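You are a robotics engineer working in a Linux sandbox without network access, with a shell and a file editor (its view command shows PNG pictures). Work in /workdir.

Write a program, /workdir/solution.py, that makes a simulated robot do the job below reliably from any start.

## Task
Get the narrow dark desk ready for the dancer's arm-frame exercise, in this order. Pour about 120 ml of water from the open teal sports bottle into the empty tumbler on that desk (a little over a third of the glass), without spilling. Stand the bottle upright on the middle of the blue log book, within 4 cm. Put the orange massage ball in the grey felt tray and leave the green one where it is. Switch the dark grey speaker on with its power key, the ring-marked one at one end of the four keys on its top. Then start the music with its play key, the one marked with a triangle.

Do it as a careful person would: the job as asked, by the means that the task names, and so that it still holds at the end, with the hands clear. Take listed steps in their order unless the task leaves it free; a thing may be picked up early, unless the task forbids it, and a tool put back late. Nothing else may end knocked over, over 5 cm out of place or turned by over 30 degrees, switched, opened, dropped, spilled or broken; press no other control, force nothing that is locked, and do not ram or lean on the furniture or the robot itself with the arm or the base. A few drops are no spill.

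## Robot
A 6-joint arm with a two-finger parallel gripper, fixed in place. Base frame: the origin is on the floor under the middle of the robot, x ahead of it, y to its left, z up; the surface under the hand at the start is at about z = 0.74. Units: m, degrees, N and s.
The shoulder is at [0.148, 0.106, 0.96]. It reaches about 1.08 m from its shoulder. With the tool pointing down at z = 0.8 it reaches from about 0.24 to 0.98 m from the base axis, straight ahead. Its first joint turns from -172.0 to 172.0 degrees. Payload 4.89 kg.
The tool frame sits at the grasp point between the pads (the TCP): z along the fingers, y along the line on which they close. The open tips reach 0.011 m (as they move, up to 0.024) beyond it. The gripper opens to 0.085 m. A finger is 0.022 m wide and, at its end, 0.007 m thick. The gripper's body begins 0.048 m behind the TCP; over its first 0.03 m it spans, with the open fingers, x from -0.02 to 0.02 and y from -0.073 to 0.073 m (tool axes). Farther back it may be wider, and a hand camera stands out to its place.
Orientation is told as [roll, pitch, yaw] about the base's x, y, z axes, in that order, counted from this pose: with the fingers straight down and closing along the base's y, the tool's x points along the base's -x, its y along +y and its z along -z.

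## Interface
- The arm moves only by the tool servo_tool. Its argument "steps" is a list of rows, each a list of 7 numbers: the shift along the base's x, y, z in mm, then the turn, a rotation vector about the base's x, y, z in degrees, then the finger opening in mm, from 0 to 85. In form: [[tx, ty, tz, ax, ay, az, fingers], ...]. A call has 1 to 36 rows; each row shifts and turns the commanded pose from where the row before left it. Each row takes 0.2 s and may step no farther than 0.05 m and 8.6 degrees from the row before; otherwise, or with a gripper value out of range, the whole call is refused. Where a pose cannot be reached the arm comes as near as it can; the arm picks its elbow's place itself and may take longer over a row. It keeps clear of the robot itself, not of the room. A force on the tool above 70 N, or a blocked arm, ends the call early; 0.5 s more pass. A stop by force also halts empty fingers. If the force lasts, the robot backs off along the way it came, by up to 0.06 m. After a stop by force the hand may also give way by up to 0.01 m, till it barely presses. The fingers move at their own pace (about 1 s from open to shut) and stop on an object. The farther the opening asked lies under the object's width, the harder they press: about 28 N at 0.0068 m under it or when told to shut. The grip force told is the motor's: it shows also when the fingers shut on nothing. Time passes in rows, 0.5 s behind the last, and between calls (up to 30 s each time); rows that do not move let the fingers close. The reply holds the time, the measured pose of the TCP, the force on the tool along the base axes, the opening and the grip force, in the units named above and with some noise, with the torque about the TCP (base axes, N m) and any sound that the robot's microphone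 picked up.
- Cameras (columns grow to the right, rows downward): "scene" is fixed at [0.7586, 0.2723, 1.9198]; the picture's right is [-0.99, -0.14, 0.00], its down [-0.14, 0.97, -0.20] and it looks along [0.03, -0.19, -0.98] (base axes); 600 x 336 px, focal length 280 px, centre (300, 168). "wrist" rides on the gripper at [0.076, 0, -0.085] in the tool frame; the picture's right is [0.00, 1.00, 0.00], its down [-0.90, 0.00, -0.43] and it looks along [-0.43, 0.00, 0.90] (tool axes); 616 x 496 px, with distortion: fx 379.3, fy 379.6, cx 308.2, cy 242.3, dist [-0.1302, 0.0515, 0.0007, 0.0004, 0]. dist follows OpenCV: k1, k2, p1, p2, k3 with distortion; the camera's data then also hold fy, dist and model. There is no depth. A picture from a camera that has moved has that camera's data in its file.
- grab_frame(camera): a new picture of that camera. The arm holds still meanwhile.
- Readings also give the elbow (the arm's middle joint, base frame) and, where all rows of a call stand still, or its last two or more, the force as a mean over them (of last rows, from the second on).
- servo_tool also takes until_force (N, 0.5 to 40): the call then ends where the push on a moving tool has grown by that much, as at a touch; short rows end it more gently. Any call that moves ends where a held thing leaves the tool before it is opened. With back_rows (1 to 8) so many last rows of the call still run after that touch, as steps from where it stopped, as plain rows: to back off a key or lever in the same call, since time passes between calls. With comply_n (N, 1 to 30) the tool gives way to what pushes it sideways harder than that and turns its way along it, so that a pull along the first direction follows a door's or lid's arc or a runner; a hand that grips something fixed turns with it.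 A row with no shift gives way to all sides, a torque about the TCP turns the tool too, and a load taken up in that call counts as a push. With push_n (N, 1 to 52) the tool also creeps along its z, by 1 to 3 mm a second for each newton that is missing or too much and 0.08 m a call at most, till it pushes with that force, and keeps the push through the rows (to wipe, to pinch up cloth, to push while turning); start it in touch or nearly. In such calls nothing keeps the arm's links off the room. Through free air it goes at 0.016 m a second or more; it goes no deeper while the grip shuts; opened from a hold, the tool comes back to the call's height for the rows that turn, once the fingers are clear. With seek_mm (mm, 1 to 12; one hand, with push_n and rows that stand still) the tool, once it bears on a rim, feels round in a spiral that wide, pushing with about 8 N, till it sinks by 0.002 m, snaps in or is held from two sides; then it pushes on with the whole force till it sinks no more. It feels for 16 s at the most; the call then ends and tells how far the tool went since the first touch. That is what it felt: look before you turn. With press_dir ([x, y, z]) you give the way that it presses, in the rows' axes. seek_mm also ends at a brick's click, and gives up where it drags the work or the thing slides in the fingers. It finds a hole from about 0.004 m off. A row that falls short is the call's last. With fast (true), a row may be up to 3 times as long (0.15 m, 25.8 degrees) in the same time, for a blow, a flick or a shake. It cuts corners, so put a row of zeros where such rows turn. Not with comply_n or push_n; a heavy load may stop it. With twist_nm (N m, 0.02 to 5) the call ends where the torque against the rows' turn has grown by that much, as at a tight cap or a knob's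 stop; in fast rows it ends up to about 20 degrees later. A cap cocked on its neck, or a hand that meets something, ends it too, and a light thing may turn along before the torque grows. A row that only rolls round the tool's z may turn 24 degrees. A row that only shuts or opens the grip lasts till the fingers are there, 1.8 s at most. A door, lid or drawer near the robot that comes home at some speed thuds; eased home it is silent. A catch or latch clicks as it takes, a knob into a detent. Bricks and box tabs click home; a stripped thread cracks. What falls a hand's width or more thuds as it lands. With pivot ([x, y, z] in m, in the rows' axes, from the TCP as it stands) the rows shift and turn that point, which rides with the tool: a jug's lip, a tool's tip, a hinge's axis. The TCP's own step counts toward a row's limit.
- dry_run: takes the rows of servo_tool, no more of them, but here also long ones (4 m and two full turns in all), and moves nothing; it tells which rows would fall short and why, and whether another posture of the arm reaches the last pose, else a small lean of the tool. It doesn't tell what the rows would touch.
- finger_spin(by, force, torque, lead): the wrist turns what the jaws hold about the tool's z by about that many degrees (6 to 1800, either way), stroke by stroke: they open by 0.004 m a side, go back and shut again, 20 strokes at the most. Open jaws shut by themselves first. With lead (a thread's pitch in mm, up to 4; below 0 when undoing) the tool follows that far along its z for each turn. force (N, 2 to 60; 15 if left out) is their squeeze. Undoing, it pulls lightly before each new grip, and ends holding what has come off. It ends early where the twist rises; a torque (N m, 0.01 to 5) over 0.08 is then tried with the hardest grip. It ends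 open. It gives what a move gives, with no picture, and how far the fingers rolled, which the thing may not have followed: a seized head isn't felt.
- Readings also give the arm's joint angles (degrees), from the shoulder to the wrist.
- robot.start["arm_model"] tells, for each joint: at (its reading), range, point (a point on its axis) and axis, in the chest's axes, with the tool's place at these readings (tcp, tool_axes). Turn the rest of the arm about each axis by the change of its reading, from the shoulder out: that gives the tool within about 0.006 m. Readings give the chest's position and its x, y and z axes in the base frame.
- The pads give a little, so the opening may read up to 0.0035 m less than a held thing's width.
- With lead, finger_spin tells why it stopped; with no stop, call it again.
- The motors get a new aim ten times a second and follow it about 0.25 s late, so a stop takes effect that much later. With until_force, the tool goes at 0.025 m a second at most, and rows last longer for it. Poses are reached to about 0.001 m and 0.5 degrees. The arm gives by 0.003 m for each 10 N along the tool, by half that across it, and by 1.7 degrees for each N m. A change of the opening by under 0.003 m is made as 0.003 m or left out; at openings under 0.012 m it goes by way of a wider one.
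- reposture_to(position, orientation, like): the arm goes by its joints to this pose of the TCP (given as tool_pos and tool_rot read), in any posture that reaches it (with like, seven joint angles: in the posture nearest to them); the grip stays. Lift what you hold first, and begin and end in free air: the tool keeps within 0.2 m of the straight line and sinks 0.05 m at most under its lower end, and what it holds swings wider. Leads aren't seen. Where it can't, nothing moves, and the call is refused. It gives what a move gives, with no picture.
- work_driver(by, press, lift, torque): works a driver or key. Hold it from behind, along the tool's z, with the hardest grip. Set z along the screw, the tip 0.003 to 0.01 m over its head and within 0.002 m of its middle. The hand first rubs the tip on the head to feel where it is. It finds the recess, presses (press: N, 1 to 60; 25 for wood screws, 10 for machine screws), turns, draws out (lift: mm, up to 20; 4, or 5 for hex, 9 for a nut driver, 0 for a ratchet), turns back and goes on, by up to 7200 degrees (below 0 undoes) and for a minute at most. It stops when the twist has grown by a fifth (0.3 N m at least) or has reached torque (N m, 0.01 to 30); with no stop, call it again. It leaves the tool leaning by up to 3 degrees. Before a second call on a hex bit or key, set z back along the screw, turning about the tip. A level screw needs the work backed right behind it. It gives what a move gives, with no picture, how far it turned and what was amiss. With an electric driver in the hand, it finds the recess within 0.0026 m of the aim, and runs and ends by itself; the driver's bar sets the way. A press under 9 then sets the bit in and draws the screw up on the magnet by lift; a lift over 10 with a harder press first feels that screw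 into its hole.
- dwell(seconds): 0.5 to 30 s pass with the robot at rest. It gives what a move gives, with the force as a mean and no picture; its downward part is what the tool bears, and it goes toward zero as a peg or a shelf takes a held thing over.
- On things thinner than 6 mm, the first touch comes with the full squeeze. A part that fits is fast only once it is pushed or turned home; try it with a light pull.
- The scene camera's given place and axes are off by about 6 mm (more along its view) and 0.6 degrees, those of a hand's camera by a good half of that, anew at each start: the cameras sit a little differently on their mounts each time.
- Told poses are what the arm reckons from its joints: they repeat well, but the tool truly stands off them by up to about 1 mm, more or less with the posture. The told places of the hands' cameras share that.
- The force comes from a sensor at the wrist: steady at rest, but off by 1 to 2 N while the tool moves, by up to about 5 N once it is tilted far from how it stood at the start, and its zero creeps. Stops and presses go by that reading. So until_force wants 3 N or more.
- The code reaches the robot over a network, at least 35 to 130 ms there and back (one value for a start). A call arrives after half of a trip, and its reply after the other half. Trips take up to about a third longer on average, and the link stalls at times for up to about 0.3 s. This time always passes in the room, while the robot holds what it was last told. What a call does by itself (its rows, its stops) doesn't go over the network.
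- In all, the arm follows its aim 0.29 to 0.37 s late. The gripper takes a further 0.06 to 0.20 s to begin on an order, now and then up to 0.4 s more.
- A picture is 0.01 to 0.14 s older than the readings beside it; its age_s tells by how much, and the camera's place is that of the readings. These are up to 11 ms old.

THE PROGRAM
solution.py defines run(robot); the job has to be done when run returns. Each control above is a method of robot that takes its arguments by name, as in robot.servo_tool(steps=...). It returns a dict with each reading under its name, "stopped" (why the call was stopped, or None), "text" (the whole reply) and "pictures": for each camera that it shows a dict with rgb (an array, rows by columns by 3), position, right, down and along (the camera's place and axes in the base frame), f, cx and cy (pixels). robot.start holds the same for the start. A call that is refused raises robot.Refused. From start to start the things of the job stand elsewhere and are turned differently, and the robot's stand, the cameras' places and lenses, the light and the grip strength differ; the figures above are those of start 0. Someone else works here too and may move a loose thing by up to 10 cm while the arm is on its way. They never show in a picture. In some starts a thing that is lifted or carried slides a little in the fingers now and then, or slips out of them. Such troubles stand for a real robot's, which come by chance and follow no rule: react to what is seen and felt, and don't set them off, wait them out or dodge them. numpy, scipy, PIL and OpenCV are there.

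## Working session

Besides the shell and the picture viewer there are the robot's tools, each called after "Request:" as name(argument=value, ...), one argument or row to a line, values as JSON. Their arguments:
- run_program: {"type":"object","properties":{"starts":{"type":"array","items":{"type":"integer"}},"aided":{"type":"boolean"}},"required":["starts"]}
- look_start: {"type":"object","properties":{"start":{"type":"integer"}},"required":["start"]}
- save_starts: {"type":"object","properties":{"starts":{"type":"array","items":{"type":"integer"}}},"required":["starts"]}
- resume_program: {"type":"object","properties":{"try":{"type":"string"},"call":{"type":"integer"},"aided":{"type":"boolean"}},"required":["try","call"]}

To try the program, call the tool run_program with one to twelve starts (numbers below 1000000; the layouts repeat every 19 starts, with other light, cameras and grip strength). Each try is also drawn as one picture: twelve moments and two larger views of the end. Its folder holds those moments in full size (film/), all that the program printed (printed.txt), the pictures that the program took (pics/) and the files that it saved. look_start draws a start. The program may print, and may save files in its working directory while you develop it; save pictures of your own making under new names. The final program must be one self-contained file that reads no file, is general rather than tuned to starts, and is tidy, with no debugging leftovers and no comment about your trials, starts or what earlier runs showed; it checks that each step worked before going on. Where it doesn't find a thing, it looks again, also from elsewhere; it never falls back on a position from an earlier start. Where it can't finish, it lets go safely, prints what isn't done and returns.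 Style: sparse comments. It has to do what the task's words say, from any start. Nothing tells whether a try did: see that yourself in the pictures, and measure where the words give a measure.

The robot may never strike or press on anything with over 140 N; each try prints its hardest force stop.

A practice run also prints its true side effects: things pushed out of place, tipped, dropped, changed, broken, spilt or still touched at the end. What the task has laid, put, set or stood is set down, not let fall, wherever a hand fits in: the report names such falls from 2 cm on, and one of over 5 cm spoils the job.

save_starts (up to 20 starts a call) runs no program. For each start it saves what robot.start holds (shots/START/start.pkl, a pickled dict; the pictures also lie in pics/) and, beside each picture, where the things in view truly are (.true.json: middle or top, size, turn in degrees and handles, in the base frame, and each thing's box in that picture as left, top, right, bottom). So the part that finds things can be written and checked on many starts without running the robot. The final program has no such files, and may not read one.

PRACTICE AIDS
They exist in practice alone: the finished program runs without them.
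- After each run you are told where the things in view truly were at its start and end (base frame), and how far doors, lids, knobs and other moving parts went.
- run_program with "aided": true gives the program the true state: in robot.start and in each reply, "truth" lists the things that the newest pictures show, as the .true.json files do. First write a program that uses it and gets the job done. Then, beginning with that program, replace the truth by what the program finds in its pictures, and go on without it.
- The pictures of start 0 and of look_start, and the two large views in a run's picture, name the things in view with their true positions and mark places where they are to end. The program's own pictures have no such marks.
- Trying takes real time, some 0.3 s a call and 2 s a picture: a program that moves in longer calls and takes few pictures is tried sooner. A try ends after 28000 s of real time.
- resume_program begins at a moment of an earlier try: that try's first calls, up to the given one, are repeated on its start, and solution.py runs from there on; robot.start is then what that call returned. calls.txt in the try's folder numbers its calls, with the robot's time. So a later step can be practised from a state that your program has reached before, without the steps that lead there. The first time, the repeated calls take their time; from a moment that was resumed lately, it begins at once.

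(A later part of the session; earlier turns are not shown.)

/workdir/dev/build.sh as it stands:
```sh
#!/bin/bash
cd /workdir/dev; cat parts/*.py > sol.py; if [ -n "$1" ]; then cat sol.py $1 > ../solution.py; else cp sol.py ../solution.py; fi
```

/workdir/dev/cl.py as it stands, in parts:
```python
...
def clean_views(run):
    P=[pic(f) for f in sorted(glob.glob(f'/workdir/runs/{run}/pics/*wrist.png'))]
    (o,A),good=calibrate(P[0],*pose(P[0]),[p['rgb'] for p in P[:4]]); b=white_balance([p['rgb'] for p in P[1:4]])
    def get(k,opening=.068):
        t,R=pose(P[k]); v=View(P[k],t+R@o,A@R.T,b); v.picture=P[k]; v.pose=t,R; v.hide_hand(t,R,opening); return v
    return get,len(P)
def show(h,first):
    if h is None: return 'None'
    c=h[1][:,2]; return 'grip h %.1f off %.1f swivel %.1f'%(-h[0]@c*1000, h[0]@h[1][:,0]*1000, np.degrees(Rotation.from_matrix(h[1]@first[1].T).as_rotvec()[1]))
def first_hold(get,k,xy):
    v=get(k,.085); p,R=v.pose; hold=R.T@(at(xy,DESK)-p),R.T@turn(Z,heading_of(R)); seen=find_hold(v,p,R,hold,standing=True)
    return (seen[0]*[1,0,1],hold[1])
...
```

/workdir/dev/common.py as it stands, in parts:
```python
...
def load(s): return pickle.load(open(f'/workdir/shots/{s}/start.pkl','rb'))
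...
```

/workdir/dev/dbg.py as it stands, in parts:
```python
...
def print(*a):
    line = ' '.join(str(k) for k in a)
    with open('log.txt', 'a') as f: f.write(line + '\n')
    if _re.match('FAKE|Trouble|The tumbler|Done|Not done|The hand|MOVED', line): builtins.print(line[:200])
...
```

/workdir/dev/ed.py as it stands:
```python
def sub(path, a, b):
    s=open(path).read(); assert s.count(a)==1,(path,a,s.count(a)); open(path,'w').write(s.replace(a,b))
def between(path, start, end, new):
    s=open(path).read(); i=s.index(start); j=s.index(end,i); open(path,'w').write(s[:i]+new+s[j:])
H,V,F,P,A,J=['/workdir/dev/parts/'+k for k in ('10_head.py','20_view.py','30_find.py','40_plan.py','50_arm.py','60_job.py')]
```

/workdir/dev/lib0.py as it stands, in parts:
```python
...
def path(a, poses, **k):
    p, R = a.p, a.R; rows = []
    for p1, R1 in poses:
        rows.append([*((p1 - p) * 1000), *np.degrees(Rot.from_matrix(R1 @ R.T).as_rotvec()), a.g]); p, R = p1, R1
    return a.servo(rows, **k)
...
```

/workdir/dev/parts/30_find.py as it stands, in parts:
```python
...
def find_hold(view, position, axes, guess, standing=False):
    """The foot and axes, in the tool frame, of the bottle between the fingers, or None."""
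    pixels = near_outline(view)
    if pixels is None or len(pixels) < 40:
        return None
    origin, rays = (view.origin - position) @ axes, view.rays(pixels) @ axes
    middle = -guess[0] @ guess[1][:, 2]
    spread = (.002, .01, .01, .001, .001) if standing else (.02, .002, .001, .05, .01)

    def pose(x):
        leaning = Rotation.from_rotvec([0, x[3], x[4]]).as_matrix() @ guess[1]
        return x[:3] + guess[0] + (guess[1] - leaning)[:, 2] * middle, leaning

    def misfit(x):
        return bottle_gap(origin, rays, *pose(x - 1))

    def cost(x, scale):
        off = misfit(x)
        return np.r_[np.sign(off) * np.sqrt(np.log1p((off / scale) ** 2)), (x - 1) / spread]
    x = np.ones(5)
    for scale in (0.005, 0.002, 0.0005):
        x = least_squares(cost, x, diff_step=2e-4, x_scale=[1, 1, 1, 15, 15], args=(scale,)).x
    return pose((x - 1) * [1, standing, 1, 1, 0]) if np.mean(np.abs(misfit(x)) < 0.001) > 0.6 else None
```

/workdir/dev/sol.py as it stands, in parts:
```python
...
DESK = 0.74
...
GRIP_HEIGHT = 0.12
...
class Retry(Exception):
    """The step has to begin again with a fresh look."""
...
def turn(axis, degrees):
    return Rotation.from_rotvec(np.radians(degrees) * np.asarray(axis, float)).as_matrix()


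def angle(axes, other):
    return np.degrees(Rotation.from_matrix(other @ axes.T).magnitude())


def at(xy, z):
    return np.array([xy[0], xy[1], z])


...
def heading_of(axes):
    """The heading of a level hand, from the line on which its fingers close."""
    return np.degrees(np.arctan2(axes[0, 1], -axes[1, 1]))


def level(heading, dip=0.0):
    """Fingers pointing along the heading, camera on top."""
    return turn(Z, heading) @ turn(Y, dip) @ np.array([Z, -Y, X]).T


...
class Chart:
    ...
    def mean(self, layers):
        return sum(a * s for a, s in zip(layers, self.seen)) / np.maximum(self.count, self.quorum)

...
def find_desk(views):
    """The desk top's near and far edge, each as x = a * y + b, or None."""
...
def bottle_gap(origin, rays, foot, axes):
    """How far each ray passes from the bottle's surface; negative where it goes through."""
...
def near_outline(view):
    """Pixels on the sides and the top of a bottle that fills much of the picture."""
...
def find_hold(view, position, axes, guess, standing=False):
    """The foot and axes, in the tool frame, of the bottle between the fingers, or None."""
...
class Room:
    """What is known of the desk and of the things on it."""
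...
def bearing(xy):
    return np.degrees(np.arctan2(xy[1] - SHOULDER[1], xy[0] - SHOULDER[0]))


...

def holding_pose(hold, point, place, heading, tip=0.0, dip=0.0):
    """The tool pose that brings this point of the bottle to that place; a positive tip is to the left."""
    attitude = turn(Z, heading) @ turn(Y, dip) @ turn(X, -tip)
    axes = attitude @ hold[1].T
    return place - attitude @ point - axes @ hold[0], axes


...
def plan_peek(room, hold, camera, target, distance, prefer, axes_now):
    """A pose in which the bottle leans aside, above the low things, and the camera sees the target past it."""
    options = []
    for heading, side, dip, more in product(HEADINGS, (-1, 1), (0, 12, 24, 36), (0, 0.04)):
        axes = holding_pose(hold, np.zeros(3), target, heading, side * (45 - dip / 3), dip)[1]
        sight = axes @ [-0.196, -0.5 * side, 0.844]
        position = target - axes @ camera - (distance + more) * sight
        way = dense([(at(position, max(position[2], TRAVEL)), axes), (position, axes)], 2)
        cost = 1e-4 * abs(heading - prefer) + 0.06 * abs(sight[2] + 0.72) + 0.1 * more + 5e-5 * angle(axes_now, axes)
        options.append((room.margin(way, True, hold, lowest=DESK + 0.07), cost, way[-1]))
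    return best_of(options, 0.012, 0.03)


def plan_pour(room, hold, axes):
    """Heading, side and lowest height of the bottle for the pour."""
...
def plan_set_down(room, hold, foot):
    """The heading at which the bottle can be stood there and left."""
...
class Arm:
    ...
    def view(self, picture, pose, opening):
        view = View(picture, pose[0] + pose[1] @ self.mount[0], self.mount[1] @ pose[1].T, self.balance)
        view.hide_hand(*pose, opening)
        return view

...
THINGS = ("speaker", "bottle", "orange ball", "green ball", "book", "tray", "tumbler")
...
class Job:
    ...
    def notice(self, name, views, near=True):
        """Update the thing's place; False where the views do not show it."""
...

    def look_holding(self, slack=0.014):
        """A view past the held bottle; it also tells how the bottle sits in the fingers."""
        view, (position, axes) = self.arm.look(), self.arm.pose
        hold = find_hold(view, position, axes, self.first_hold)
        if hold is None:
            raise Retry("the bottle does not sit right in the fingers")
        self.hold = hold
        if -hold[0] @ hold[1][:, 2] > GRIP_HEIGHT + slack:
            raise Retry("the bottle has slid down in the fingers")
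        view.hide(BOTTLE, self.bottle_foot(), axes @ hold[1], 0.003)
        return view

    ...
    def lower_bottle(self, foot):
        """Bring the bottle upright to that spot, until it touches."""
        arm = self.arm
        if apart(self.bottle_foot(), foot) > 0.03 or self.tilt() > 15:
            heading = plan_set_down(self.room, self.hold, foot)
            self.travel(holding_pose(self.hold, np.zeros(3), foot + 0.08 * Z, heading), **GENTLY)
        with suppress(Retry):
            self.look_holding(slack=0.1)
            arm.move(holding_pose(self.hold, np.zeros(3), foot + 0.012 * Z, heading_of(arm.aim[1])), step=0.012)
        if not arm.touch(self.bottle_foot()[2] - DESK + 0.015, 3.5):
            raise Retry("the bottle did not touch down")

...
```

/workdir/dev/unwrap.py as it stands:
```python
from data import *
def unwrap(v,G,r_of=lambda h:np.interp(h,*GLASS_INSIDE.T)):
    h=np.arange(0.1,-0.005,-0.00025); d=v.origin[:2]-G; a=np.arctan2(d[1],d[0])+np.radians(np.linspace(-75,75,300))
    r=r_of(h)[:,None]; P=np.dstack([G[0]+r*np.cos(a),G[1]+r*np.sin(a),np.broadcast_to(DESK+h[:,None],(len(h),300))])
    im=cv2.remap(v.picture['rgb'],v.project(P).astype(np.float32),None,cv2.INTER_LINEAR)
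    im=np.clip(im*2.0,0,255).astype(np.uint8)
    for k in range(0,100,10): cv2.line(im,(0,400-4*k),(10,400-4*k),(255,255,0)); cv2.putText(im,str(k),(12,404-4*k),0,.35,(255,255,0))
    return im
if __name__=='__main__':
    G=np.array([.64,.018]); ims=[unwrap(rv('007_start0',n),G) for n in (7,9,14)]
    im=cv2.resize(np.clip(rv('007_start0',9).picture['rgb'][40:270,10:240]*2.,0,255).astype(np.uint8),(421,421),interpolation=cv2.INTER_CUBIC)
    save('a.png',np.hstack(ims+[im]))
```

View /workdir/view/a.png

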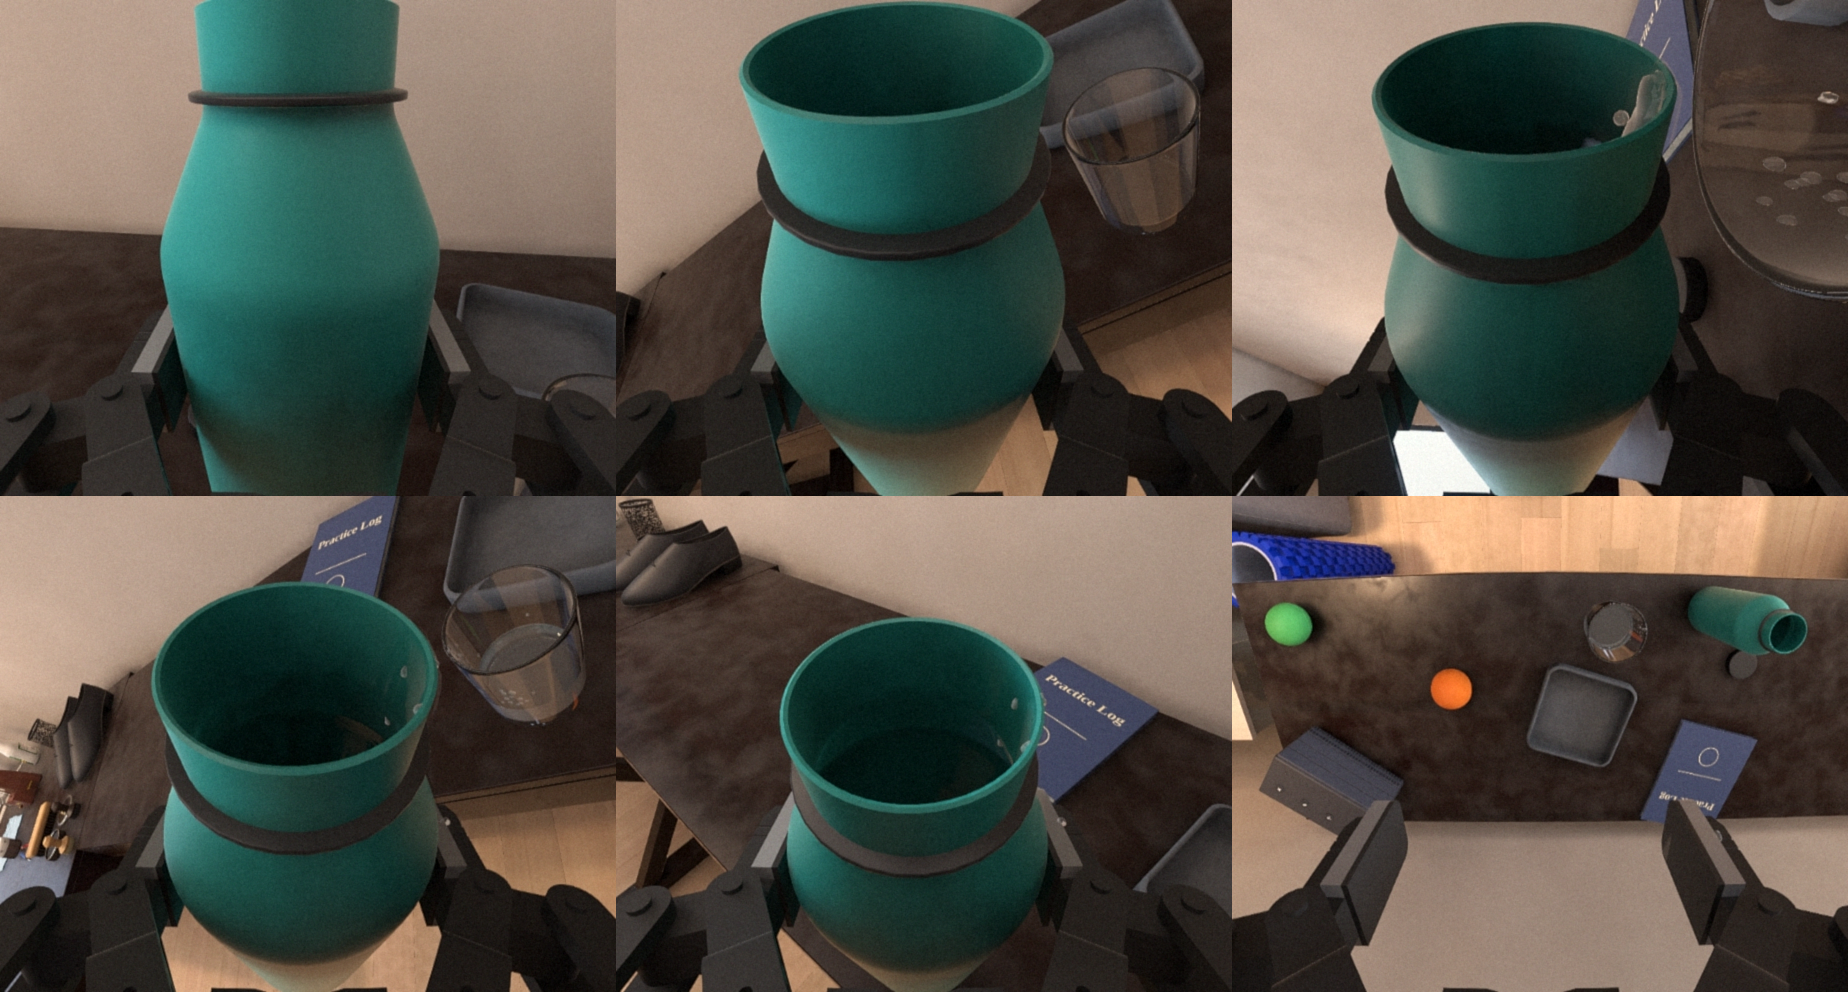

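```bash
cd /workdir/dev; cat > sw.py <<'E'
from data import *
import re,collections
dips=collections.Counter()
for d in sorted(glob.glob('/workdir/runs/01[0124]_start*')):
    if not os.path.exists(d+'/log.txt'): continue
    run=os.path.basename(d); L=open(d+'/log.txt').read()
    H=[(int(n),np.array(f.split(),float),np.array(a.split(),float)) for n,f,a in re.findall(r'hold v(\d+) \[(.*?)\] \[(.*?)\]',L)]
    if not H: continue
    sw=[np.degrees(np.arctan2(-a[2],a[0])) for n,f,a in H]; hh=[-f@a*1000 for n,f,a in H]
    pk=[int(k) for k in re.findall(r'v\[(\d+)\] tumbler',L)]+[int(k) for m in re.findall(r'v\[(\d+), (\d+)\] book',L) for k in m]
    dd=[]
    for n,f,a in H:
        if n in pk:
            R=pickle.load(open(f'{d}/v{n:03d}.pkl','rb'))['pose'][1]; dd.append(int(round(np.degrees(np.arcsin(-R[2,2])))))
    print(run,'swivel %.0f..%.0f'%(min(sw),max(sw)),'h %.0f..%.0f'%(min(hh),max(hh)),dd)
E
python3 sw.py
```

```text
010_start10 swivel -0..1 h 119..119 [25, 25]
010_start11 swivel -0..1 h 120..120 [25, 26]
010_start12 swivel -0..1 h 120..120 [25, 25]
010_start13 swivel 12..13 h 117..119 [34, 24, 35, 34]
010_start14 swivel 0..1 h 118..118 [26, 16]
010_start15 swivel -0..6 h 120..133 [25, 26]
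010_start16 swivel -0..1 h 119..120 [25, 26]
010_start17 swivel 0..1 h 118..119 [25, 26]
010_start18 swivel 0..14 h 119..120 [35, 24]
010_start8 swivel 0..1 h 120..120 [25, 25]
010_start9 swivel -0..2 h 119..120 [25, 25]
011_start1045 swivel 0..2 h 120..120 [25, 26, 25, 26, 26]
011_start120 swivel -0..6 h 119..130 [25, 26, 26, 26, 25]
011_start233 swivel -0..8 h 119..122 [25, 25, 26, 27, 31]
011_start32 swivel 12..14 h 119..120 [35, 35, 35, 36, 35]
011_start37 swivel 1..12 h 120..133 [26, 27, 31, 32, 34, 33, 33]
011_start5002 swivel -2..-2 h 163..163 []
012_start101 swivel -0..11 h 119..130 [24, 29, 29, 20, 19]
012_start202 swivel -2..-0 h 120..121 [23, 23, 23, 23, 24, 24, 24, 24]
012_start303 swivel 12..14 h 118..119 [21, 22, 22, 23, 22]
012_start404 swivel 0..3 h 119..121 [24, 24, 24, 26, 26]
012_start5002 swivel 0..10 h 119..135 [24, 15, 17, 18, 18]
012_start505 swivel -0..9 h 118..139 [25, 27, 24, 24, 24, 24]
012_start606 swivel -2..1 h 118..120 [24, 24, 24, 24, 24]
012_start707 swivel 0..9 h 119..129 [25, 25, 27, 17, 16]
012_start808 swivel 1..2 h 120..121 [25, 25, 25, 25, 25]
012_start909 swivel 0..1 h 120..121 [24, 24, 24, 25, 24]
014_start1001 swivel 0..1 h 119..119 [24, 25, 25, 24, 24, 24, 24, 24, 24, 24]
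014_start1002 swivel -0..2 h 119..119 [24, 24, 24, 25, 24, 24, 24]
014_start1003 swivel 0..6 h 119..122 [24, 24, 28, 28, 27, 28, 16, 16, 16, 16]
014_start1004 swivel -0..1 h 119..120 [24, 25, 24, 25, 25, 25, 24, 24]
014_start1006 swivel -0..18 h 119..137 [24, 14, 14, 26, 17, 17, 19, 21, 12]
014_start1008 swivel -0..1 h 119..120 [24, 25, 25, 25, 24, 25, 25, 24, 24, 24]
```

```bash
cd /workdir/dev; cat > fh.py <<'E'
from cl import *
import time
def find_hold2(view, position, axes, guess, standing=False, sw=.15, lat=.001, starts=(0,.4,.7)):
    pixels = near_outline(view)
    if pixels is None or len(pixels) < 40:
        return None
    origin, rays = (view.origin - position) @ axes, view.rays(pixels) @ axes
    spread = (.01, .01, .002, .001, .001) if standing else (lat, .002, .02, sw, .01)
    def pose(x):
        leaning = Rotation.from_rotvec([0, x[3], x[4]]).as_matrix() @ guess[1]
        return leaning @ (guess[0] @ guess[1] + x[:3]), leaning
    def misfit(x):
        return bottle_gap(origin, rays, *pose(x - 1))
    def cost(x, scale):
        off = misfit(x)
        return np.r_[np.sign(off) * np.sqrt(np.log1p((off / scale) ** 2)), (x - 1) / spread]
    for s in starts:
        x = np.ones(5); x[3]+=s
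        for scale in (0.005, 0.002, 0.0005):
            x = least_squares(cost, x, diff_step=2e-4, x_scale=[1, 1, 1, 15, 15], args=(scale,)).x
        q=np.mean(np.abs(misfit(x)) < 0.001)
        if q>.6: return pose((x - 1) * [1, standing, 1, 1, 0]),q,s
    return None,q,s
if __name__=='__main__':
    get,n=clean_views('015_start2000'); first=first_hold(get,6,(.505,.303))
    for k in (7,8,9,10,14,18,19,20):
        v=get(k); t=time.time(); 
        print(k,show(find_hold(v,*v.pose,first),first),end=' | ')
        for sw in (.05,.15,.4):
            h,q,s=find_hold2(v,*v.pose,first,sw=sw); print(show(h,first),'%.2f'%q,s,end=' | ')
        print('%.1f'%(time.time()-t))
E
python3 fh.py
```

```text
7 grip h 119.1 off 3.0 swivel 0.2 | grip h 119.1 off 3.0 swivel 0.2 0.98 0 | grip h 119.1 off 3.0 swivel 0.2 0.98 0 | grip h 119.1 off 3.0 swivel 0.2 0.98 0 | 0.4
8 grip h 122.3 off -0.5 swivel 20.1 | grip h 122.3 off 1.1 swivel 21.3 0.87 0 | grip h 122.3 off 2.7 swivel 22.5 0.88 0 | grip h 122.4 off 3.6 swivel 23.2 0.88 0 | 0.5
9 grip h 122.4 off -0.6 swivel 19.9 | grip h 122.4 off 0.9 swivel 21.1 0.89 0 | grip h 122.4 off 2.5 swivel 22.4 0.89 0 | grip h 122.4 off 2.5 swivel 22.4 0.89 0 | 0.5
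10 grip h 122.6 off -0.2 swivel 20.7 | grip h 122.4 off 1.0 swivel 21.6 0.72 0 | grip h 122.7 off 2.6 swivel 22.9 0.74 0 | grip h 122.7 off 2.7 swivel 22.9 0.74 0 | 0.8
14 grip h 125.5 off -0.5 swivel 20.6 | grip h 125.5 off -0.5 swivel 20.6 0.73 0 | grip h 126.1 off 2.6 swivel 23.1 0.75 0 | grip h 126.1 off 2.9 swivel 23.4 0.75 0 | 1.0
18 grip h 125.4 off -1.4 swivel 19.9 | grip h 125.5 off -0.2 swivel 20.7 0.68 0 | grip h 126.1 off 2.9 swivel 23.4 0.70 0 | grip h 126.2 off 3.1 swivel 23.5 0.70 0 | 0.8
19 None | grip h 136.5 off 0.7 swivel 26.2 0.83 0.4 | grip h 136.5 off 1.5 swivel 27.0 0.84 0.4 | grip h 136.5 off 2.1 swivel 27.8 0.86 0.4 | 1.3
20 None | grip h 143.3 off -0.3 swivel 26.5 0.81 0.7 | grip h 142.9 off 1.0 swivel 29.1 0.90 0.4 | grip h 142.8 off 1.3 swivel 30.0 0.93 0.4 | 1.8
```

```bash
cd /workdir/dev; cp parts/30_find.py /tmp/30_old.py; cat > e100.py <<'E'
from ed import *
between(F,'    middle = -guess[0] @ guess[1][:, 2]\n','    def misfit(x):\n        return bottle_gap(origin, rays, *pose','''    spread = (.01, .01, .002, .001, .001) if standing else (.001, .002, .02, .25, .01)

    def pose(x):
        """The bottle shifted along its own axes, then turned in the fingers about the tool's y and z."""
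        leaning = Rotation.from_rotvec([0, x[3], x[4]]).as_matrix() @ guess[1]
        return leaning @ (guess[0] @ guess[1] + x[:3]), leaning

''')
sub(F,'''    x = np.ones(5)
    for scale in (0.005, 0.002, 0.0005):
        x = least_squares(cost, x, diff_step=2e-4, x_scale=[1, 1, 1, 15, 15], args=(scale,)).x
''','''
    def refine(x, scale):
        return least_squares(cost, x, diff_step=2e-4, x_scale=[1, 1, 1, 15, 15], args=(scale,))
    fits = [refine([1, 1, 1, 1 + swivel, 1], 0.005) for swivel in ((0,) if standing else (0, 0.3, 0.6))]
    x = refine(refine(min(fits, key=lambda f: f.cost).x, 0.002).x, 0.0005).x
''')
E
python3 e100.py; sed -n '/^def find_hold/,/^# ---/p' parts/30_find.py
cat > fh2.py <<'E'
from cl import *
import time,re,sys
from multiprocessing import Pool
def one(d):
    run=os.path.basename(d); L=open(d+'/log.txt').read()
    H=[(int(n),np.array(f.split(),float),np.array(a.split(),float)) for n,f,a in re.findall(r'hold v(\d+) \[(.*?)\] \[(.*?)\]',L)]
    ns={n for n,_,_ in H}; out=[]; t=time.time(); cnt=0
    for n,f,a in H:
        if n-1 not in ns:
            v=rv(run,n-1); p,R=v.pose
            b=re.findall(r'v\[%d\] bottle True \[(.*?)\]'%(n-2),L)
            if not b: first=None; continue
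            hold=R.T@(at(np.array(b[0].split(),float),DESK)-p),R.T@turn(Z,heading_of(R)); seen=find_hold(v,p,R,hold,standing=True)
            first=(seen[0]*[1,0,1],hold[1]); out.append('|| %.0f'%(first[0]@first[1][:,0]*1e3))
        if first is None or (n-1 in ns and n%3): continue
        v=rv(run,n); h=find_hold(v,*v.pose,first); cnt+=1
        if h is None: out.append('NONE'); continue
        c=h[1][:,2]; out.append('%.0f>%.0f(%.0f>%.0f,%.0f)'%(np.degrees(np.arctan2(-a[2],a[0])),np.degrees(np.arctan2(-c[2],c[0])),-f@a*1e3,-h[0]@c*1e3,h[0]@h[1][:,0]*1e3))
    return run+' '+' '.join(out)+' %.2fs'%((time.time()-t)/max(cnt,1))
if __name__=='__main__':
    for r in Pool(2).imap(one,sorted(glob.glob('/workdir/runs/01[124]_start*'))): print(r)
E
OMP_NUM_THREADS=1 python3 fh2.py
```

```text
def find_hold(view, position, axes, guess, standing=False):
    """The foot and axes, in the tool frame, of the bottle between the fingers, or None."""
    pixels = near_outline(view)
    if pixels is None or len(pixels) < 40:
        return None
    origin, rays = (view.origin - position) @ axes, view.rays(pixels) @ axes
    spread = (.01, .01, .002, .001, .001) if standing else (.001, .002, .02, .25, .01)

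    def pose(x):
        """The bottle shifted along its own axes, then turned in the fingers about the tool's y and z."""
        leaning = Rotation.from_rotvec([0, x[3], x[4]]).as_matrix() @ guess[1]
        return leaning @ (guess[0] @ guess[1] + x[:3]), leaning

    def misfit(x):
        return bottle_gap(origin, rays, *pose(x - 1))

    def cost(x, scale):
        off = misfit(x)
        return np.r_[np.sign(off) * np.sqrt(np.log1p((off / scale) ** 2)), (x - 1) / spread]

    def refine(x, scale):
        return least_squares(cost, x, diff_step=2e-4, x_scale=[1, 1, 1, 15, 15], args=(scale,))
    fits = [refine([1, 1, 1, 1 + swivel, 1], 0.005) for swivel in ((0,) if standing else (0, 0.3, 0.6))]
    x = refine(refine(min(fits, key=lambda f: f.cost).x, 0.002).x, 0.0005).x
    return pose((x - 1) * [1, standing, 1, 1, 0]) if np.mean(np.abs(misfit(x)) < 0.001) > 0.6 else None
011_start1045 || -1 0>-0(120>120,-1) 2>1(120>120,-1) 1>1(120>120,-1) 1>1(120>120,-1) 2>2(120>120,-1) 1>1(120>120,-1) 1>1(120>120,-1) 1>2(120>120,0) 0.60s
011_start120 || 1 -0>-0(119>119,1) 1>2(121>121,2) 1>1(121>121,1) 1>1(121>121,1) 1>1(120>120,1) 1>1(121>121,2) 1>1(120>120,1) 6>7(130>130,0) 0.37s
011_start233 || 0 -0>-0(120>119,0) -0>0(120>120,1) -0>-0(120>120,1) -0>0(120>120,1) -0>1(120>119,1) 1>1(120>120,1) 1>1(120>120,1) 7>8(121>122,0) 0.50s
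011_start32 || -1 13>12(120>120,-1) 13>13(119>120,-0) 12>13(120>120,-0) 13>13(119>120,-1) 13>13(120>120,-1) 12>13(119>120,-1) 13>13(119>119,-1) 0.29s
011_start37 || -1 1>0(120>120,-1) 3>3(127>127,-3) 3>4(127>128,-4) 3>3(127>127,-3) 3>3(127>127,-3) 7>10(129>130,-1) 7>9(129>130,-1) 11>13(133>133,-2) 10>14(133>134,-1) 0.53s
011_start5002 || -0 -2>1(163>163,3) 0.35s
012_start101 || 1 -0>-0(119>119,2) 6>6(120>120,2) 7>7(127>127,-1) 7>7(127>127,-1) 7>7(127>127,-2) 7>7(127>127,-1) 7>7(127>127,-2) 10>11(130>130,-1) 0.37s
012_start202 || 5 -1>-1(121>121,5) -1>-1(121>121,5) -1>-1(121>121,5) -1>-1(121>121,5) -1>-1(121>121,5) -1>-1(121>121,5) -1>-1(121>121,6) -1>-1(121>121,5) -0>-0(121>121,6) -0>-1(121>121,6) -1>-1(121>121,6) -1>-1(121>121,6) -0>-0(121>121,6) 0.38s
012_start303 || 0 12>12(119>119,1) 13>13(119>119,1) 13>13(119>119,1) 13>13(119>119,2) 13>13(119>119,1) 14>14(118>119,2) 13>13(119>119,1) 13>13(119>119,1) 13>13(119>119,1) 0.30s
012_start404 || 3 0>0(119>119,3) 0>0(119>119,3) 1>1(119>119,4) 1>1(119>119,4) 1>1(119>119,4) 0>0(120>120,3) 1>1(119>119,4) 2>2(119>119,4) 3>3(121>121,3) 0.24s
012_start5002 || 2 0>0(119>119,2) 4>4(120>120,3) 4>4(120>120,3) 4>5(120>120,3) 4>4(120>120,4) 5>7(123>123,2) 7>7(123>123,2) 8>10(129>130,2) 10>10(135>135,1) 0.39s
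012_start505 || 3 0>0(121>120,2) 3>3(122>122,3) 4>4(122>122,3) 4>4(122>122,3) 4>4(122>122,3) 5>5(124>124,0) 9>11(139>139,-0) || 2 -0>-0(119>119,2) 0>0(119>119,2) 1>0(119>119,3) -0>0(119>119,2) 0.40s
012_start606 || 3 -0>0(120>120,3) -0>-0(120>120,3) 1>1(120>120,4) 0>0(120>120,4) 0>0(120>120,4) 0>0(120>120,4) 0>0(120>120,4) 0>0(120>120,4) -2>0(118>119,3) 0.32s
012_start707 || 4 0>0(119>119,4) 0>0(119>119,4) 1>0(119>119,5) 1>1(119>119,5) 1>1(119>119,5) 1>1(119>119,5) 4>4(121>121,4) 4>4(121>121,5) 5>6(123>123,3) 0.34s
012_start808 || 3 1>1(120>120,3) 1>1(120>120,3) 1>1(120>120,4) 1>1(120>120,4) 1>1(120>120,4) 1>1(120>120,4) 1>1(120>120,3) 1>1(120>120,4) 1>1(120>120,3) 0.54s
012_start909 || 2 0>-0(120>120,1) 0>0(120>120,2) 1>1(120>120,2) 1>0(120>120,2) 1>1(120>120,3) 1>1(120>120,3) 1>1(120>120,2) 0>0(121>121,2) 0.29s
014_start1001 || 2 0>0(119>119,2) 1>1(119>119,2) 1>1(119>119,2) 1>1(119>119,2) 1>1(119>119,3) 1>1(119>119,2) 0>0(119>119,2) 1>1(119>119,3) 0>1(119>119,2) 0>0(119>119,2) 0.31s
014_start1002 || 3 -0>-0(119>119,3) 0>0(119>119,3) 1>0(119>119,4) 1>1(119>119,4) 1>1(119>119,4) 2>2(119>119,4) 1>0(119>119,4) 0>0(119>119,4) 0>0(119>119,3) -0>-0(119>119,3) 0.25s
014_start1003 || 2 0>0(119>119,2) 0>1(119>119,2) 4>4(121>121,2) 4>4(121>121,2) 4>4(121>121,2) 4>4(121>121,2) 4>4(122>122,1) 5>6(122>122,2) 5>6(122>122,2) 5>6(122>122,1) 5>5(122>122,1) 0.28s
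014_start1004 || 2 -0>-0(120>120,2) 1>1(119>119,3) 0>0(120>120,2) 1>1(120>120,3) 1>1(120>120,2) 0>0(120>120,2) 1>1(120>120,3) 1>1(120>120,3) 0>0(120>120,2) 0.38s
014_start1006 || 1 -0>-0(119>119,1) 3>3(120>120,1) 2>2(121>121,0) 3>3(120>120,1) 3>3(121>121,1) 3>4(120>121,1) 6>6(124>124,0) 7>8(124>124,1) 7>7(124>124,1) 12>15(133>134,0) || 1 12>12(119>119,1) 18>20(132>132,-2) 0.30s
014_start1008 || 2 -0>-0(120>120,2) 1>1(119>119,3) 0>0(120>120,2) 1>0(119>119,3) 0>1(120>119,3) 0>0(119>119,3) 0>0(120>120,2) 0>0(120>120,3) 0>1(120>120,3) -0>-0(120>120,2) 0>0(120>120,3) 0.32s
```

```bash
cd /workdir/dev; cat > e101.py <<'E'
from ed import *
sub(P,"        axes = holding_pose(hold, np.zeros(3), target, heading, side * (45 - dip / 3), dip)[1]\n","        axes = level(heading, dip) @ turn(Z, side * (dip / 3 - 45))\n")
sub(P,"def holding_pose(hold, point, place, heading, tip=0.0, dip=0.0):","def holding_pose(hold, point, place, heading, tip=0.0):")
sub(P,"turn(Z, heading) @ turn(Y, dip) @ turn(X, -tip)","turn(Z, heading) @ turn(X, -tip)")
sub(J,"def look_holding(self, slack=0.014):","def look_holding(self, snug=True):")
sub(J,'''        self.hold = hold
        if -hold[0] @ hold[1][:, 2] > GRIP_HEIGHT + slack:
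            raise Retry("the bottle has slid down in the fingers")
''','''        self.hold, upward = hold, hold[1][:, 2]
        if snug and (-hold[0] @ upward > GRIP_HEIGHT + 0.014 or abs(upward[2]) > 0.42):
            raise Retry("the bottle has slid or swivelled in the fingers")
''')
sub(J,"self.look_holding(slack=0.1)","self.look_holding(snug=False)")
E
python3 e101.py; ./build.sh dbg.py; cat common.py; python3 - <<'E'
from sol import *
h=(np.array([-.12,0,0]),level(0).T)
for side in (-1,1):
    a=turn(Z,20)@turn(Y,24)@turn(X,-side*37)@h[1].T
    print(angle(a,level(20,24)@turn(Z,side*(24/3-45))))
E
ls /workdir/shots | head -30; cat /workdir/shots/3/pics/*scene.true.json | head -c 900
```

```text
import pickle, json, numpy as np, cv2
def load(s): return pickle.load(open(f'/workdir/shots/{s}/start.pkl','rb'))
def truth(s):
    out={}
    for c in ('scene','wrist'):
        for t in json.load(open(f'/workdir/shots/{s}/pics/000_{c}.true.json'))['things']:
            out.setdefault((t['name'],tuple(t['centre'])),t)
    return list(out.values())
def save(name,rgb): cv2.imwrite('/workdir/view/'+name,cv2.cvtColor(rgb,cv2.COLOR_RGB2BGR))
def sheet(ims,n):
    ims=list(ims)
    while len(ims)%n: ims.append(np.zeros_like(ims[0]))
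    return np.vstack([np.hstack(ims[i:i+n]) for i in range(0,len(ims),n)])
class Cam:
    def __init__(s,p):
        s.rgb=p['rgb']; s.o=np.array(p['position'],float); s.R=np.array([p['right'],p['down'],p['along']],float)
        s.K=np.array([[p['f'],0,p['cx']],[0,p.get('fy',p['f']),p['cy']],[0,0,1.]]); s.d=np.array(p.get('dist',np.zeros(5)),float)
    def proj(s,P):
        P=np.asarray(P,float); c=(P-s.o)@s.R.T; x=c[...,0]/c[...,2]; y=c[...,1]/c[...,2]; r=x*x+y*y; k1,k2,p1,p2,k3=s.d
        k=1+r*(k1+r*k2); return np.stack([s.K[0,0]*(x*k+2*p1*x*y+p2*(r+2*x*x))+s.K[0,2], s.K[1,1]*(y*k+p1*(r+2*y*y)+2*p2*x*y)+s.K[1,2]],-1)
    def rays(s,uv):
        n=cv2.undistortPointsIter(np.asarray(uv,float).reshape(-1,1,2),s.K,s.d,None,None,(3,30,1e-9)).reshape(-1,2)
        d=np.c_[n,np.ones(len(n))]@s.R; return d/np.linalg.norm(d,axis=1,keepdims=True)
def frame(f): 
    r=pickle.load(open(f,'rb')); return Cam(list(r['pictures'].values())[0])
2.2489917831974717e-15
3.180554681463516e-15
0
1
10
101
1045
11
12
120
13
14
15
16
17
18
2
202
233
3
303
32
37
4
404
5
5002
505
6
606
7
707
{"time_s": 0.0, "things": [{"name": "sports bottle", "centre": [0.518, 0.149, 0.844], "size": [0.07, 0.07, 0.208], "yaw": 161.0, "tilt": 0, "foot_top_z": [0.74, 0.948], "box": [326, 175, 349, 199]}, {"name": "tumbler", "centre": [0.67, -0.055, 0.786], "size": [0.08, 0.078, 0.092], "yaw": -13.0, "tilt": 0, "foot_top_z": [0.74, 0.832], "box": [268, 141, 289, 165]}, {"name": "practice log book", "centre": [0.845, 0.334, 0.746], "size": [0.21, 0.148, 0.012], "yaw": 90.0, "tilt": 0, "foot_top_z": [0.74, 0.752], "box": [244, 233, 300, 302]}, {"name": "massage ball", "centre": [0.529, -0.148, 0.771], "size": [0.063, 0.063, 0.063], "yaw": 121.0, "tilt": 0, "foot_top_z": [0.74, 0.803], "box": [297, 113, 313, 129]},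 {"name": "felt tray", "centre": [0.836, -0.06, 0.755], "size": [0.15, 0.15, 0.03], "yaw": 132.0, "tilt": 0, "foot_top_z": [0.74, 0.77], "box": [215, 145, 264, 193]}, {"name": "speaker 
```

```bash
cd /workdir/dev; cat > pl2.py <<'E'
from cl import *
import sol,re
from multiprocessing import Pool
runs={}
for d in sorted(glob.glob('/workdir/runs/01[56]_start*')): runs[int(d.split('start')[1])%19]=os.path.basename(d)
got=[]
_b=sol.best_of
def spy(o,least=.004,enough=.035):
    r=_b(o,least,enough); got.append(next(k[0] for k in o if k[2] is r)); return r
sol.best_of=spy
def one(run):
    get,n=clean_views(run); vs=[get(k,.085) for k in (1,2,3)]
    j=Job.__new__(Job); j.room=Room(); j.things=j.room.things; j.base=DESK; j.room.desk=find_desk(vs)
    for name in THINGS: assert j.notice(name,vs,near=False),(run,name)
    b=j.things.pop('bottle'); out=[run]
    for sw in (0,12,24,33,42):
        ax=turn(Y,sw)@level(0).T; hold=(-(.12+sw*.0005)*ax[:,2],ax); s=f'| {sw}:'
        calls=[lambda:plan_set_down(j.room,hold,at(b,DESK)),lambda:plan_set_down(j.room,hold,at(j.things['book'],DESK+.012))]
        if sw<30:
            g=at(j.things['tumbler'],DESK+.045); k=at(j.things['book'],DESK)
            calls+=[lambda:plan_pour(j.room,hold,level(0)),lambda:plan_peek(j.room,hold,o0,g,.3,bearing(g),level(0)),lambda:plan_peek(j.room,hold,o0,k,.43,bearing(k),level(0))]
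        for c in calls:
            try: c(); s+=' %2.0f'%(min(got[-1],.099)*1000)
            except Retry: s+=' XX'
        out.append(s)
    return ' '.join(out)
if __name__=='__main__':
    for r in Pool(2).imap(one,list(runs.values())): print(r,flush=True)
E
OMP_NUM_THREADS=1 python3 pl2.py
```

```text
015_start2000 | 0: 44 43 26 47 57 | 12: 37 64 26 47 47 | 24: 52 65 10 47 39 | 33: 60 65 | 42: 64 41
015_start2001 | 0: 36 49 26 34 57 | 12: 47 60 26 43 47 | 24: 64 60 10 32 39 | 33: 77 49 | 42: 72 XX
015_start2002 | 0: 69 71 24 34 57 | 12: 95 95 26 46 47 | 24: 99 96 10 31 39 | 33: 87 88 | 42: 57 59
015_start2003 | 0: 37 71 30 34 57 | 12: 34 72 26 43 47 | 24: 48 72 10 32 39 | 33: 61 72 | 42: 68 47
015_start2004 | 0: 58 40 26 43 57 | 12: 72 58 26 41 47 | 24: 88 58 10 31 39 | 33: 99 59 | 42: 73 38
015_start2005 | 0: 36 72 26 34 57 | 12: 48 96 26 45 47 | 24: 35 97 10 32 39 | 33: 47 65 | 42: 49 29
015_start2006 | 0: 40 52 26 38 57 | 12: 54 58 26 38 47 | 24: 70 58 10 38 39 | 33: 84 59 | 42: 73 40
015_start2007 | 0: 63 71 26 34 82 | 12: 77 95 26 46 48 | 24: 93 99 10 32 39 | 33: 98 92 | 42: 71 63
015_start2008 | 0: 23 36 26 50 57 | 12: 36 61 26 50 47 | 24: 60 78 10 50 39 | 33: 82 66 | 42: 60 28
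015_start2009 | 0: 25 36 26 44 57 | 12: 28 40 26 44 47 | 24: 31 84 10 44 39 | 33: 35 80 | 42: 38 49
016_start2010 | 0: 64 56 26 32 57 | 12: 78 67 26 31 47 | 24: 95 82 10 37 39 | 33: 98 82 | 42: 71 61
016_start2011 | 0: 69 70 26 47 57 | 12: 95 86 26 47 47 | 24: 99 87 10 47 39 | 33: 80 67 | 42: 49 29
016_start2012 | 0: 40 44 26 34 57 | 12: 40 39 26 36 47 | 24: 36 57 10 32 39 | 33: 49 67 | 42: 54 55
016_start2013 | 0: 17 51 26 42 57 | 12: 35 52 26 42 47 | 24: 41 99 10 42 39 | 33: 58 71 | 42: 65 37
016_start2014 | 0: 48 71 26 35 57 | 12: 69 95 26 39 47 | 24: 89 98 10 36 39 | 33: 87 66 | 42: 57 29
016_start2015 | 0: 69 58 26 37 57 | 12: 95 54 26 29 47 | 24: 99 68 10 31 39 | 33: 88 69 | 42: 59 51
016_start2016 | 0: 35 72 26 43 57 | 12: 47 96 26 43 47 | 24: 35 99 10 26 39 | 33: 47 91 | 42: 59 62
016_start2017 | 0: 36 46 26 32 57 | 12: 48 46 26 46 47 | 24: 36 47 10 31 39 | 33: 48 47 | 42: 60 34
016_start2018 | 0: 35 38 26 41 57 | 12: 37 38 26 31 47 | 24: 46 38 10 31 39 | 33: 59 39 | 42: 59 38
```

```bash
cd /workdir/dev; ./build.sh dbg.py; python3 -c "import ast;ast.parse(open('../solution.py').read())"
```

```text
(no output)
```

Request:
run_program(
  starts=[2000,2001,2017,1006,5002],
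)

```text
start 2000: the program ran to its end; ended at 308 s after 205 calls; force stops 0; side effects: none; picture: runs/017_start2000/film.png
truly, at the start (base frame, m): sports bottle middle [0.505, 0.303, 0.844], turned 122.0 degrees; tumbler middle [0.541, 0.155, 0.786], turned 175.0 degrees; practice log book middle [0.821, 0.342, 0.746], turned 166.0 degrees; massage ball middle [0.636, -0.087, 0.771], turned -14.0 degrees; felt tray middle [0.69, 0.118, 0.755], turned -107.0 degrees; sports bottle cap middle [0.6, 0.38, 0.748], turned 180.0 degrees
truly, at the end (base frame, m): sports bottle middle [0.819, 0.343, 0.856], turned 126.0 degrees; tumbler middle [0.541, 0.155, 0.786], turned 175.0 degrees; practice log book middle [0.821, 0.342, 0.746], turned 166.0 degrees; massage ball middle [0.687, 0.12, 0.776], turned 16.0 degrees; felt tray middle [0.69, 0.118, 0.755], turned -107.0 degrees; speaker power key middle [0.847, -0.257, 0.859], slid to -0.0 (shut 0.0, open 0.002); speaker play key middle [0.82, -0.291, 0.859], slid to -0.0 (shut 0.0, open 0.002); speaker volume down key middle [0.793, -0.326, 0.859], slid to -0.0 (shut 0.0, open 0.002); speaker volume up key middle [0.766, -0.361, 0.859], slid to -0.0 (shut 0.0, open 0.002); portable speaker middle [0.796, -0.301, 0.799], turned -128.0 degrees; massage ball middle [0.528, -0.33, 0.771], turned 180.0 degrees
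truly, parts that move: speaker play key slides from 0 (shut) to 2 (open) mm: -0 at the start, -0 to 1.2 on the way, -0 at the end; speaker power key slides from 0 (shut) to 2 (open) mm: -0 at the start, -0 to 1.3 on the way, -0 at the end; desk drawer slides from 0 (shut) to 300 (open) mm: 0 at the start, 0 to 0 on the way, 0 at the end; speaker volume up key slides from 0 (shut) to 2 (open) mm: -0 at the start, -0 to -0 on the way, -0 at the end; speaker volume down key slides from 0 (shut) to 2 (open) mm: -0 at the start, -0 to -0 on the way, -0 at the end
The tumbler holds 111 ml.
Done.

start 2001: the program ran to its end; ended at 351 s after 231 calls; force stops 0; side effects: none; picture: runs/017_start2001/film.png
truly, at the start (base frame, m): sports bottle middle [0.581, 0.239, 0.844], turned -60.0 degrees; tumbler middle [0.72, 0.262, 0.786], turned 106.0 degrees; practice log book middle [0.823, 0.466, 0.746], turned -141.0 degrees; massage ball middle [0.535, -0.09, 0.771], turned -79.0 degrees; felt tray middle [0.765, 0.075, 0.755], turned -156.0 degrees; massage ball middle [0.57, -0.2, 0.771], turned 180.0 degrees
truly, at the end (base frame, m): sports bottle middle [0.821, 0.464, 0.856], turned -43.0 degrees; tumbler middle [0.72, 0.262, 0.786], turned 106.0 degrees; practice log book middle [0.823, 0.466, 0.746], turned -141.0 degrees; massage ball middle [0.763, 0.076, 0.776], turned -39.0 degrees; felt tray middle [0.765, 0.075, 0.755], turned -156.0 degrees; speaker power key middle [0.847, -0.206, 0.859], slid to -0.0 (shut 0.0, open 0.002); speaker play key middle [0.82, -0.241, 0.859], slid to -0.0 (shut 0.0, open 0.002); speaker volume down key middle [0.793, -0.276, 0.859], slid to -0.0 (shut 0.0, open 0.002); speaker volume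 up key middle [0.766, -0.31, 0.859], slid to -0.0 (shut 0.0, open 0.002); portable speaker middle [0.796, -0.251, 0.799], turned -128.0 degrees; massage ball middle [0.57, -0.2, 0.771], turned 180.0 degrees
truly, parts that move: speaker power key slides from 0 (shut) to 2 (open) mm: -0 at the start, -0 to 1.5 on the way, -0 at the end; speaker play key slides from 0 (shut) to 2 (open) mm: -0 at the start, -0 to 1.3 on the way, -0 at the end; desk drawer slides from 0 (shut) to 300 (open) mm: 0 at the start, 0 to 0 on the way, 0 at the end; speaker volume down key slides from 0 (shut) to 2 (open) mm: -0 at the start, -0 to -0 on the way, -0 at the end; speaker volume up key slides from 0 (shut) to 2 (open) mm: -0 at the start, -0 to -0 on the way, -0 at the end
The tumbler holds 120 ml.
Trouble: it found no way there; nothing moved
Done.

start 2017: the program ran to its end; ended at 333 s after 211 calls; force stops 0; side effects: none; picture: runs/017_start2017/film.png
truly, at the start (base frame, m): sports bottle middle [0.518, 0.149, 0.844], turned 161.0 degrees; tumbler middle [0.67, -0.055, 0.786], turned -13.0 degrees; practice log book middle [0.845, 0.334, 0.746], turned 90.0 degrees; massage ball middle [0.529, -0.148, 0.771], turned 121.0 degrees; felt tray middle [0.836, -0.06, 0.755], turned 132.0 degrees; speaker power key middle [0.847, -0.306, 0.859], slid to -0.0 (shut 0.0, open 0.002); speaker play key middle [0.82, -0.341, 0.859], slid to -0.0 (shut 0.0, open 0.002); massage ball middle [0.57, -0.315, 0.771], turned 180.0 degrees; speaker volume up key middle [0.766, -0.41, 0.859], slid to -0.0 (shut 0.0, open 0.002); speaker volume down key middle [0.793, -0.376, 0.859], slid to -0.0 (shut 0.0, open 0.002)
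truly, at the end (base frame, m): sports bottle middle [0.844, 0.335, 0.856], turned -166.0 degrees; tumbler middle [0.67, -0.055, 0.786], turned -13.0 degrees; practice log book middle [0.845, 0.334, 0.746], turned 90.0 degrees; massage ball middle [0.834, -0.059, 0.776], turned 141.0 degrees; felt tray middle [0.836, -0.06, 0.755], turned 132.0 degrees; speaker power key middle [0.847, -0.306, 0.859], slid to -0.0 (shut 0.0, open 0.002); speaker play key middle [0.82, -0.341, 0.859], slid to -0.0 (shut 0.0, open 0.002); speaker volume down key middle [0.793, -0.376, 0.859], slid to -0.0 (shut 0.0, open 0.002); speaker volume up key middle [0.766, -0.41, 0.859], slid to -0.0 (shut 0.0, open 0.002); portable speaker middle [0.796, -0.351, 0.799], turned -128.0 degrees; massage ball middle [0.57, -0.315, 0.771], turned 180.0 degrees
truly, parts that move: speaker power key slides from 0 (shut) to 2 (open) mm: -0 at the start, -0 to 1.4 on the way, -0 at the end; speaker play key slides from 0 (shut) to 2 (open) mm: -0 at the start, -0 to 1.4 on the way, -0 at the end; speaker volume up key slides from 0 (shut) to 2 (open) mm: -0 at the start, -0 to -0 on the way, -0 at the end; speaker volume down key slides from 0 (shut) to 2 (open) mm: -0 at the start, -0 to -0 on the way, -0 at the end; desk drawer slides from 0 (shut) to 300 (open) mm: 0 at the start, 0 to 0 on the way, 0 at the end
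The tumbler holds 118 ml.
Done.

start 1006: the program ran to its end; ended at 503 s after 318 calls; force stops 0; side effects: none; picture: runs/017_start1006/film.png
truly, at the start (base frame, m): sports bottle middle [0.748, 0.217, 0.844], turned 86.0 degrees; tumbler middle [0.585, 0.203, 0.786], turned -74.0 degrees; practice log book middle [0.804, 0.394, 0.746], turned 91.0 degrees; massage ball middle [0.677, -0.298, 0.771], turned 91.0 degrees; felt tray middle [0.672, -0.017, 0.755], turned 151.0 degrees
truly, at the end (base frame, m): sports bottle middle [0.803, 0.394, 0.856], turned 68.0 degrees; tumbler middle [0.585, 0.202, 0.786], turned -72.0 degrees; practice log book middle [0.804, 0.394, 0.746], turned 91.0 degrees; massage ball middle [0.672, -0.017, 0.776], turned 121.0 degrees; felt tray middle [0.672, -0.017, 0.755], turned 151.0 degrees; speaker power key middle [0.897, -0.206, 0.859], slid to -0.0 (shut 0.0, open 0.002); speaker play key middle [0.87, -0.241, 0.859], slid to -0.0 (shut 0.0, open 0.002); speaker volume down key middle [0.843, -0.276, 0.859], slid to -0.0 (shut 0.0, open 0.002); speaker volume up key middle [0.816, -0.31, 0.859], slid to -0.0 (shut 0.0, open 0.002); portable speaker middle [0.846, -0.251, 0.799], turned -128.0 degrees; massage ball middle [0.62, -0.199, 0.771], turned 180.0 degrees
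truly, parts that move: speaker power key slides from 0 (shut) to 2 (open) mm: -0 at the start, -0 to 1.4 on the way, -0 at the end; speaker play key slides from 0 (shut) to 2 (open) mm: -0 at the start, -0 to 1.3 on the way, -0 at the end; desk drawer slides from 0 (shut) to 300 (open) mm: 0 at the start, 0 to 0 on the way, 0 at the end; speaker volume up key slides from 0 (shut) to 2 (open) mm: -0 at the start, -0 to -0 on the way, -0 at the end; speaker volume down key slides from 0 (shut) to 2 (open) mm: -0 at the start, -0 to -0 on the way, -0 at the end
Trouble: the bottle has slid or swivelled in the fingers
Trouble: the bottle has slid or swivelled in the fingers
The tumbler holds 111 ml.
Done.

start 5002: the program ran to its end; ended at 340 s after 217 calls; force stops 0; side effects: none; picture: runs/017_start5002/film.png
truly, at the start (base frame, m): sports bottle middle [0.505, 0.303, 0.844], turned 122.0 degrees; tumbler middle [0.541, 0.155, 0.786], turned 175.0 degrees; practice log book middle [0.821, 0.342, 0.746], turned 166.0 degrees; massage ball middle [0.636, -0.087, 0.771], turned -14.0 degrees; felt tray middle [0.69, 0.118, 0.755], turned -107.0 degrees; speaker volume down key middle [0.793, -0.326, 0.859], slid to -0.0 (shut 0.0, open 0.002); speaker volume up key middle [0.766, -0.36, 0.859], slid to -0.0 (shut 0.0, open 0.002); massage ball middle [0.528, -0.33, 0.771], turned 180.0 degrees; portable speaker middle [0.796, -0.301, 0.799], turned -128.0 degrees
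truly, at the end (base frame, m): sports bottle middle [0.821, 0.342, 0.856], turned 127.0 degrees; tumbler middle [0.541, 0.155, 0.786], turned 175.0 degrees; practice log book middle [0.821, 0.342, 0.746], turned 166.0 degrees; massage ball middle [0.689, 0.118, 0.776], turned 16.0 degrees; felt tray middle [0.69, 0.118, 0.755], turned -107.0 degrees; speaker power key middle [0.847, -0.256, 0.859], slid to -0.0 (shut 0.0, open 0.002); speaker play key middle [0.82, -0.291, 0.859], slid to -0.0 (shut 0.0, open 0.002); speaker volume down key middle [0.793, -0.326, 0.859], slid to -0.0 (shut 0.0, open 0.002); speaker volume up key middle [0.766, -0.36, 0.859], slid to -0.0 (shut 0.0, open 0.002); portable speaker middle [0.796, -0.301, 0.799], turned -128.0 degrees; massage ball middle [0.528, -0.33, 0.771], turned 180.0 degrees
truly, parts that move: speaker volume down key slides from 0 (shut) to 2 (open) mm: -0 at the start, -0 to -0 on the way, -0 at the end; speaker volume up key slides from 0 (shut) to 2 (open) mm: -0 at the start, -0 to -0 on the way, -0 at the end; speaker power key slides from 0 (shut) to 2 (open) mm: -0 at the start, -0 to 1.3 on the way, -0 at the end; speaker play key slides from 0 (shut) to 2 (open) mm: -0 at the start, -0 to 1.2 on the way, -0 at the end; desk drawer slides from 0 (shut) to 300 (open) mm: 0 at the start, 0 to 0 on the way, 0 at the end
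The tumbler holds 119 ml.
Done.
```

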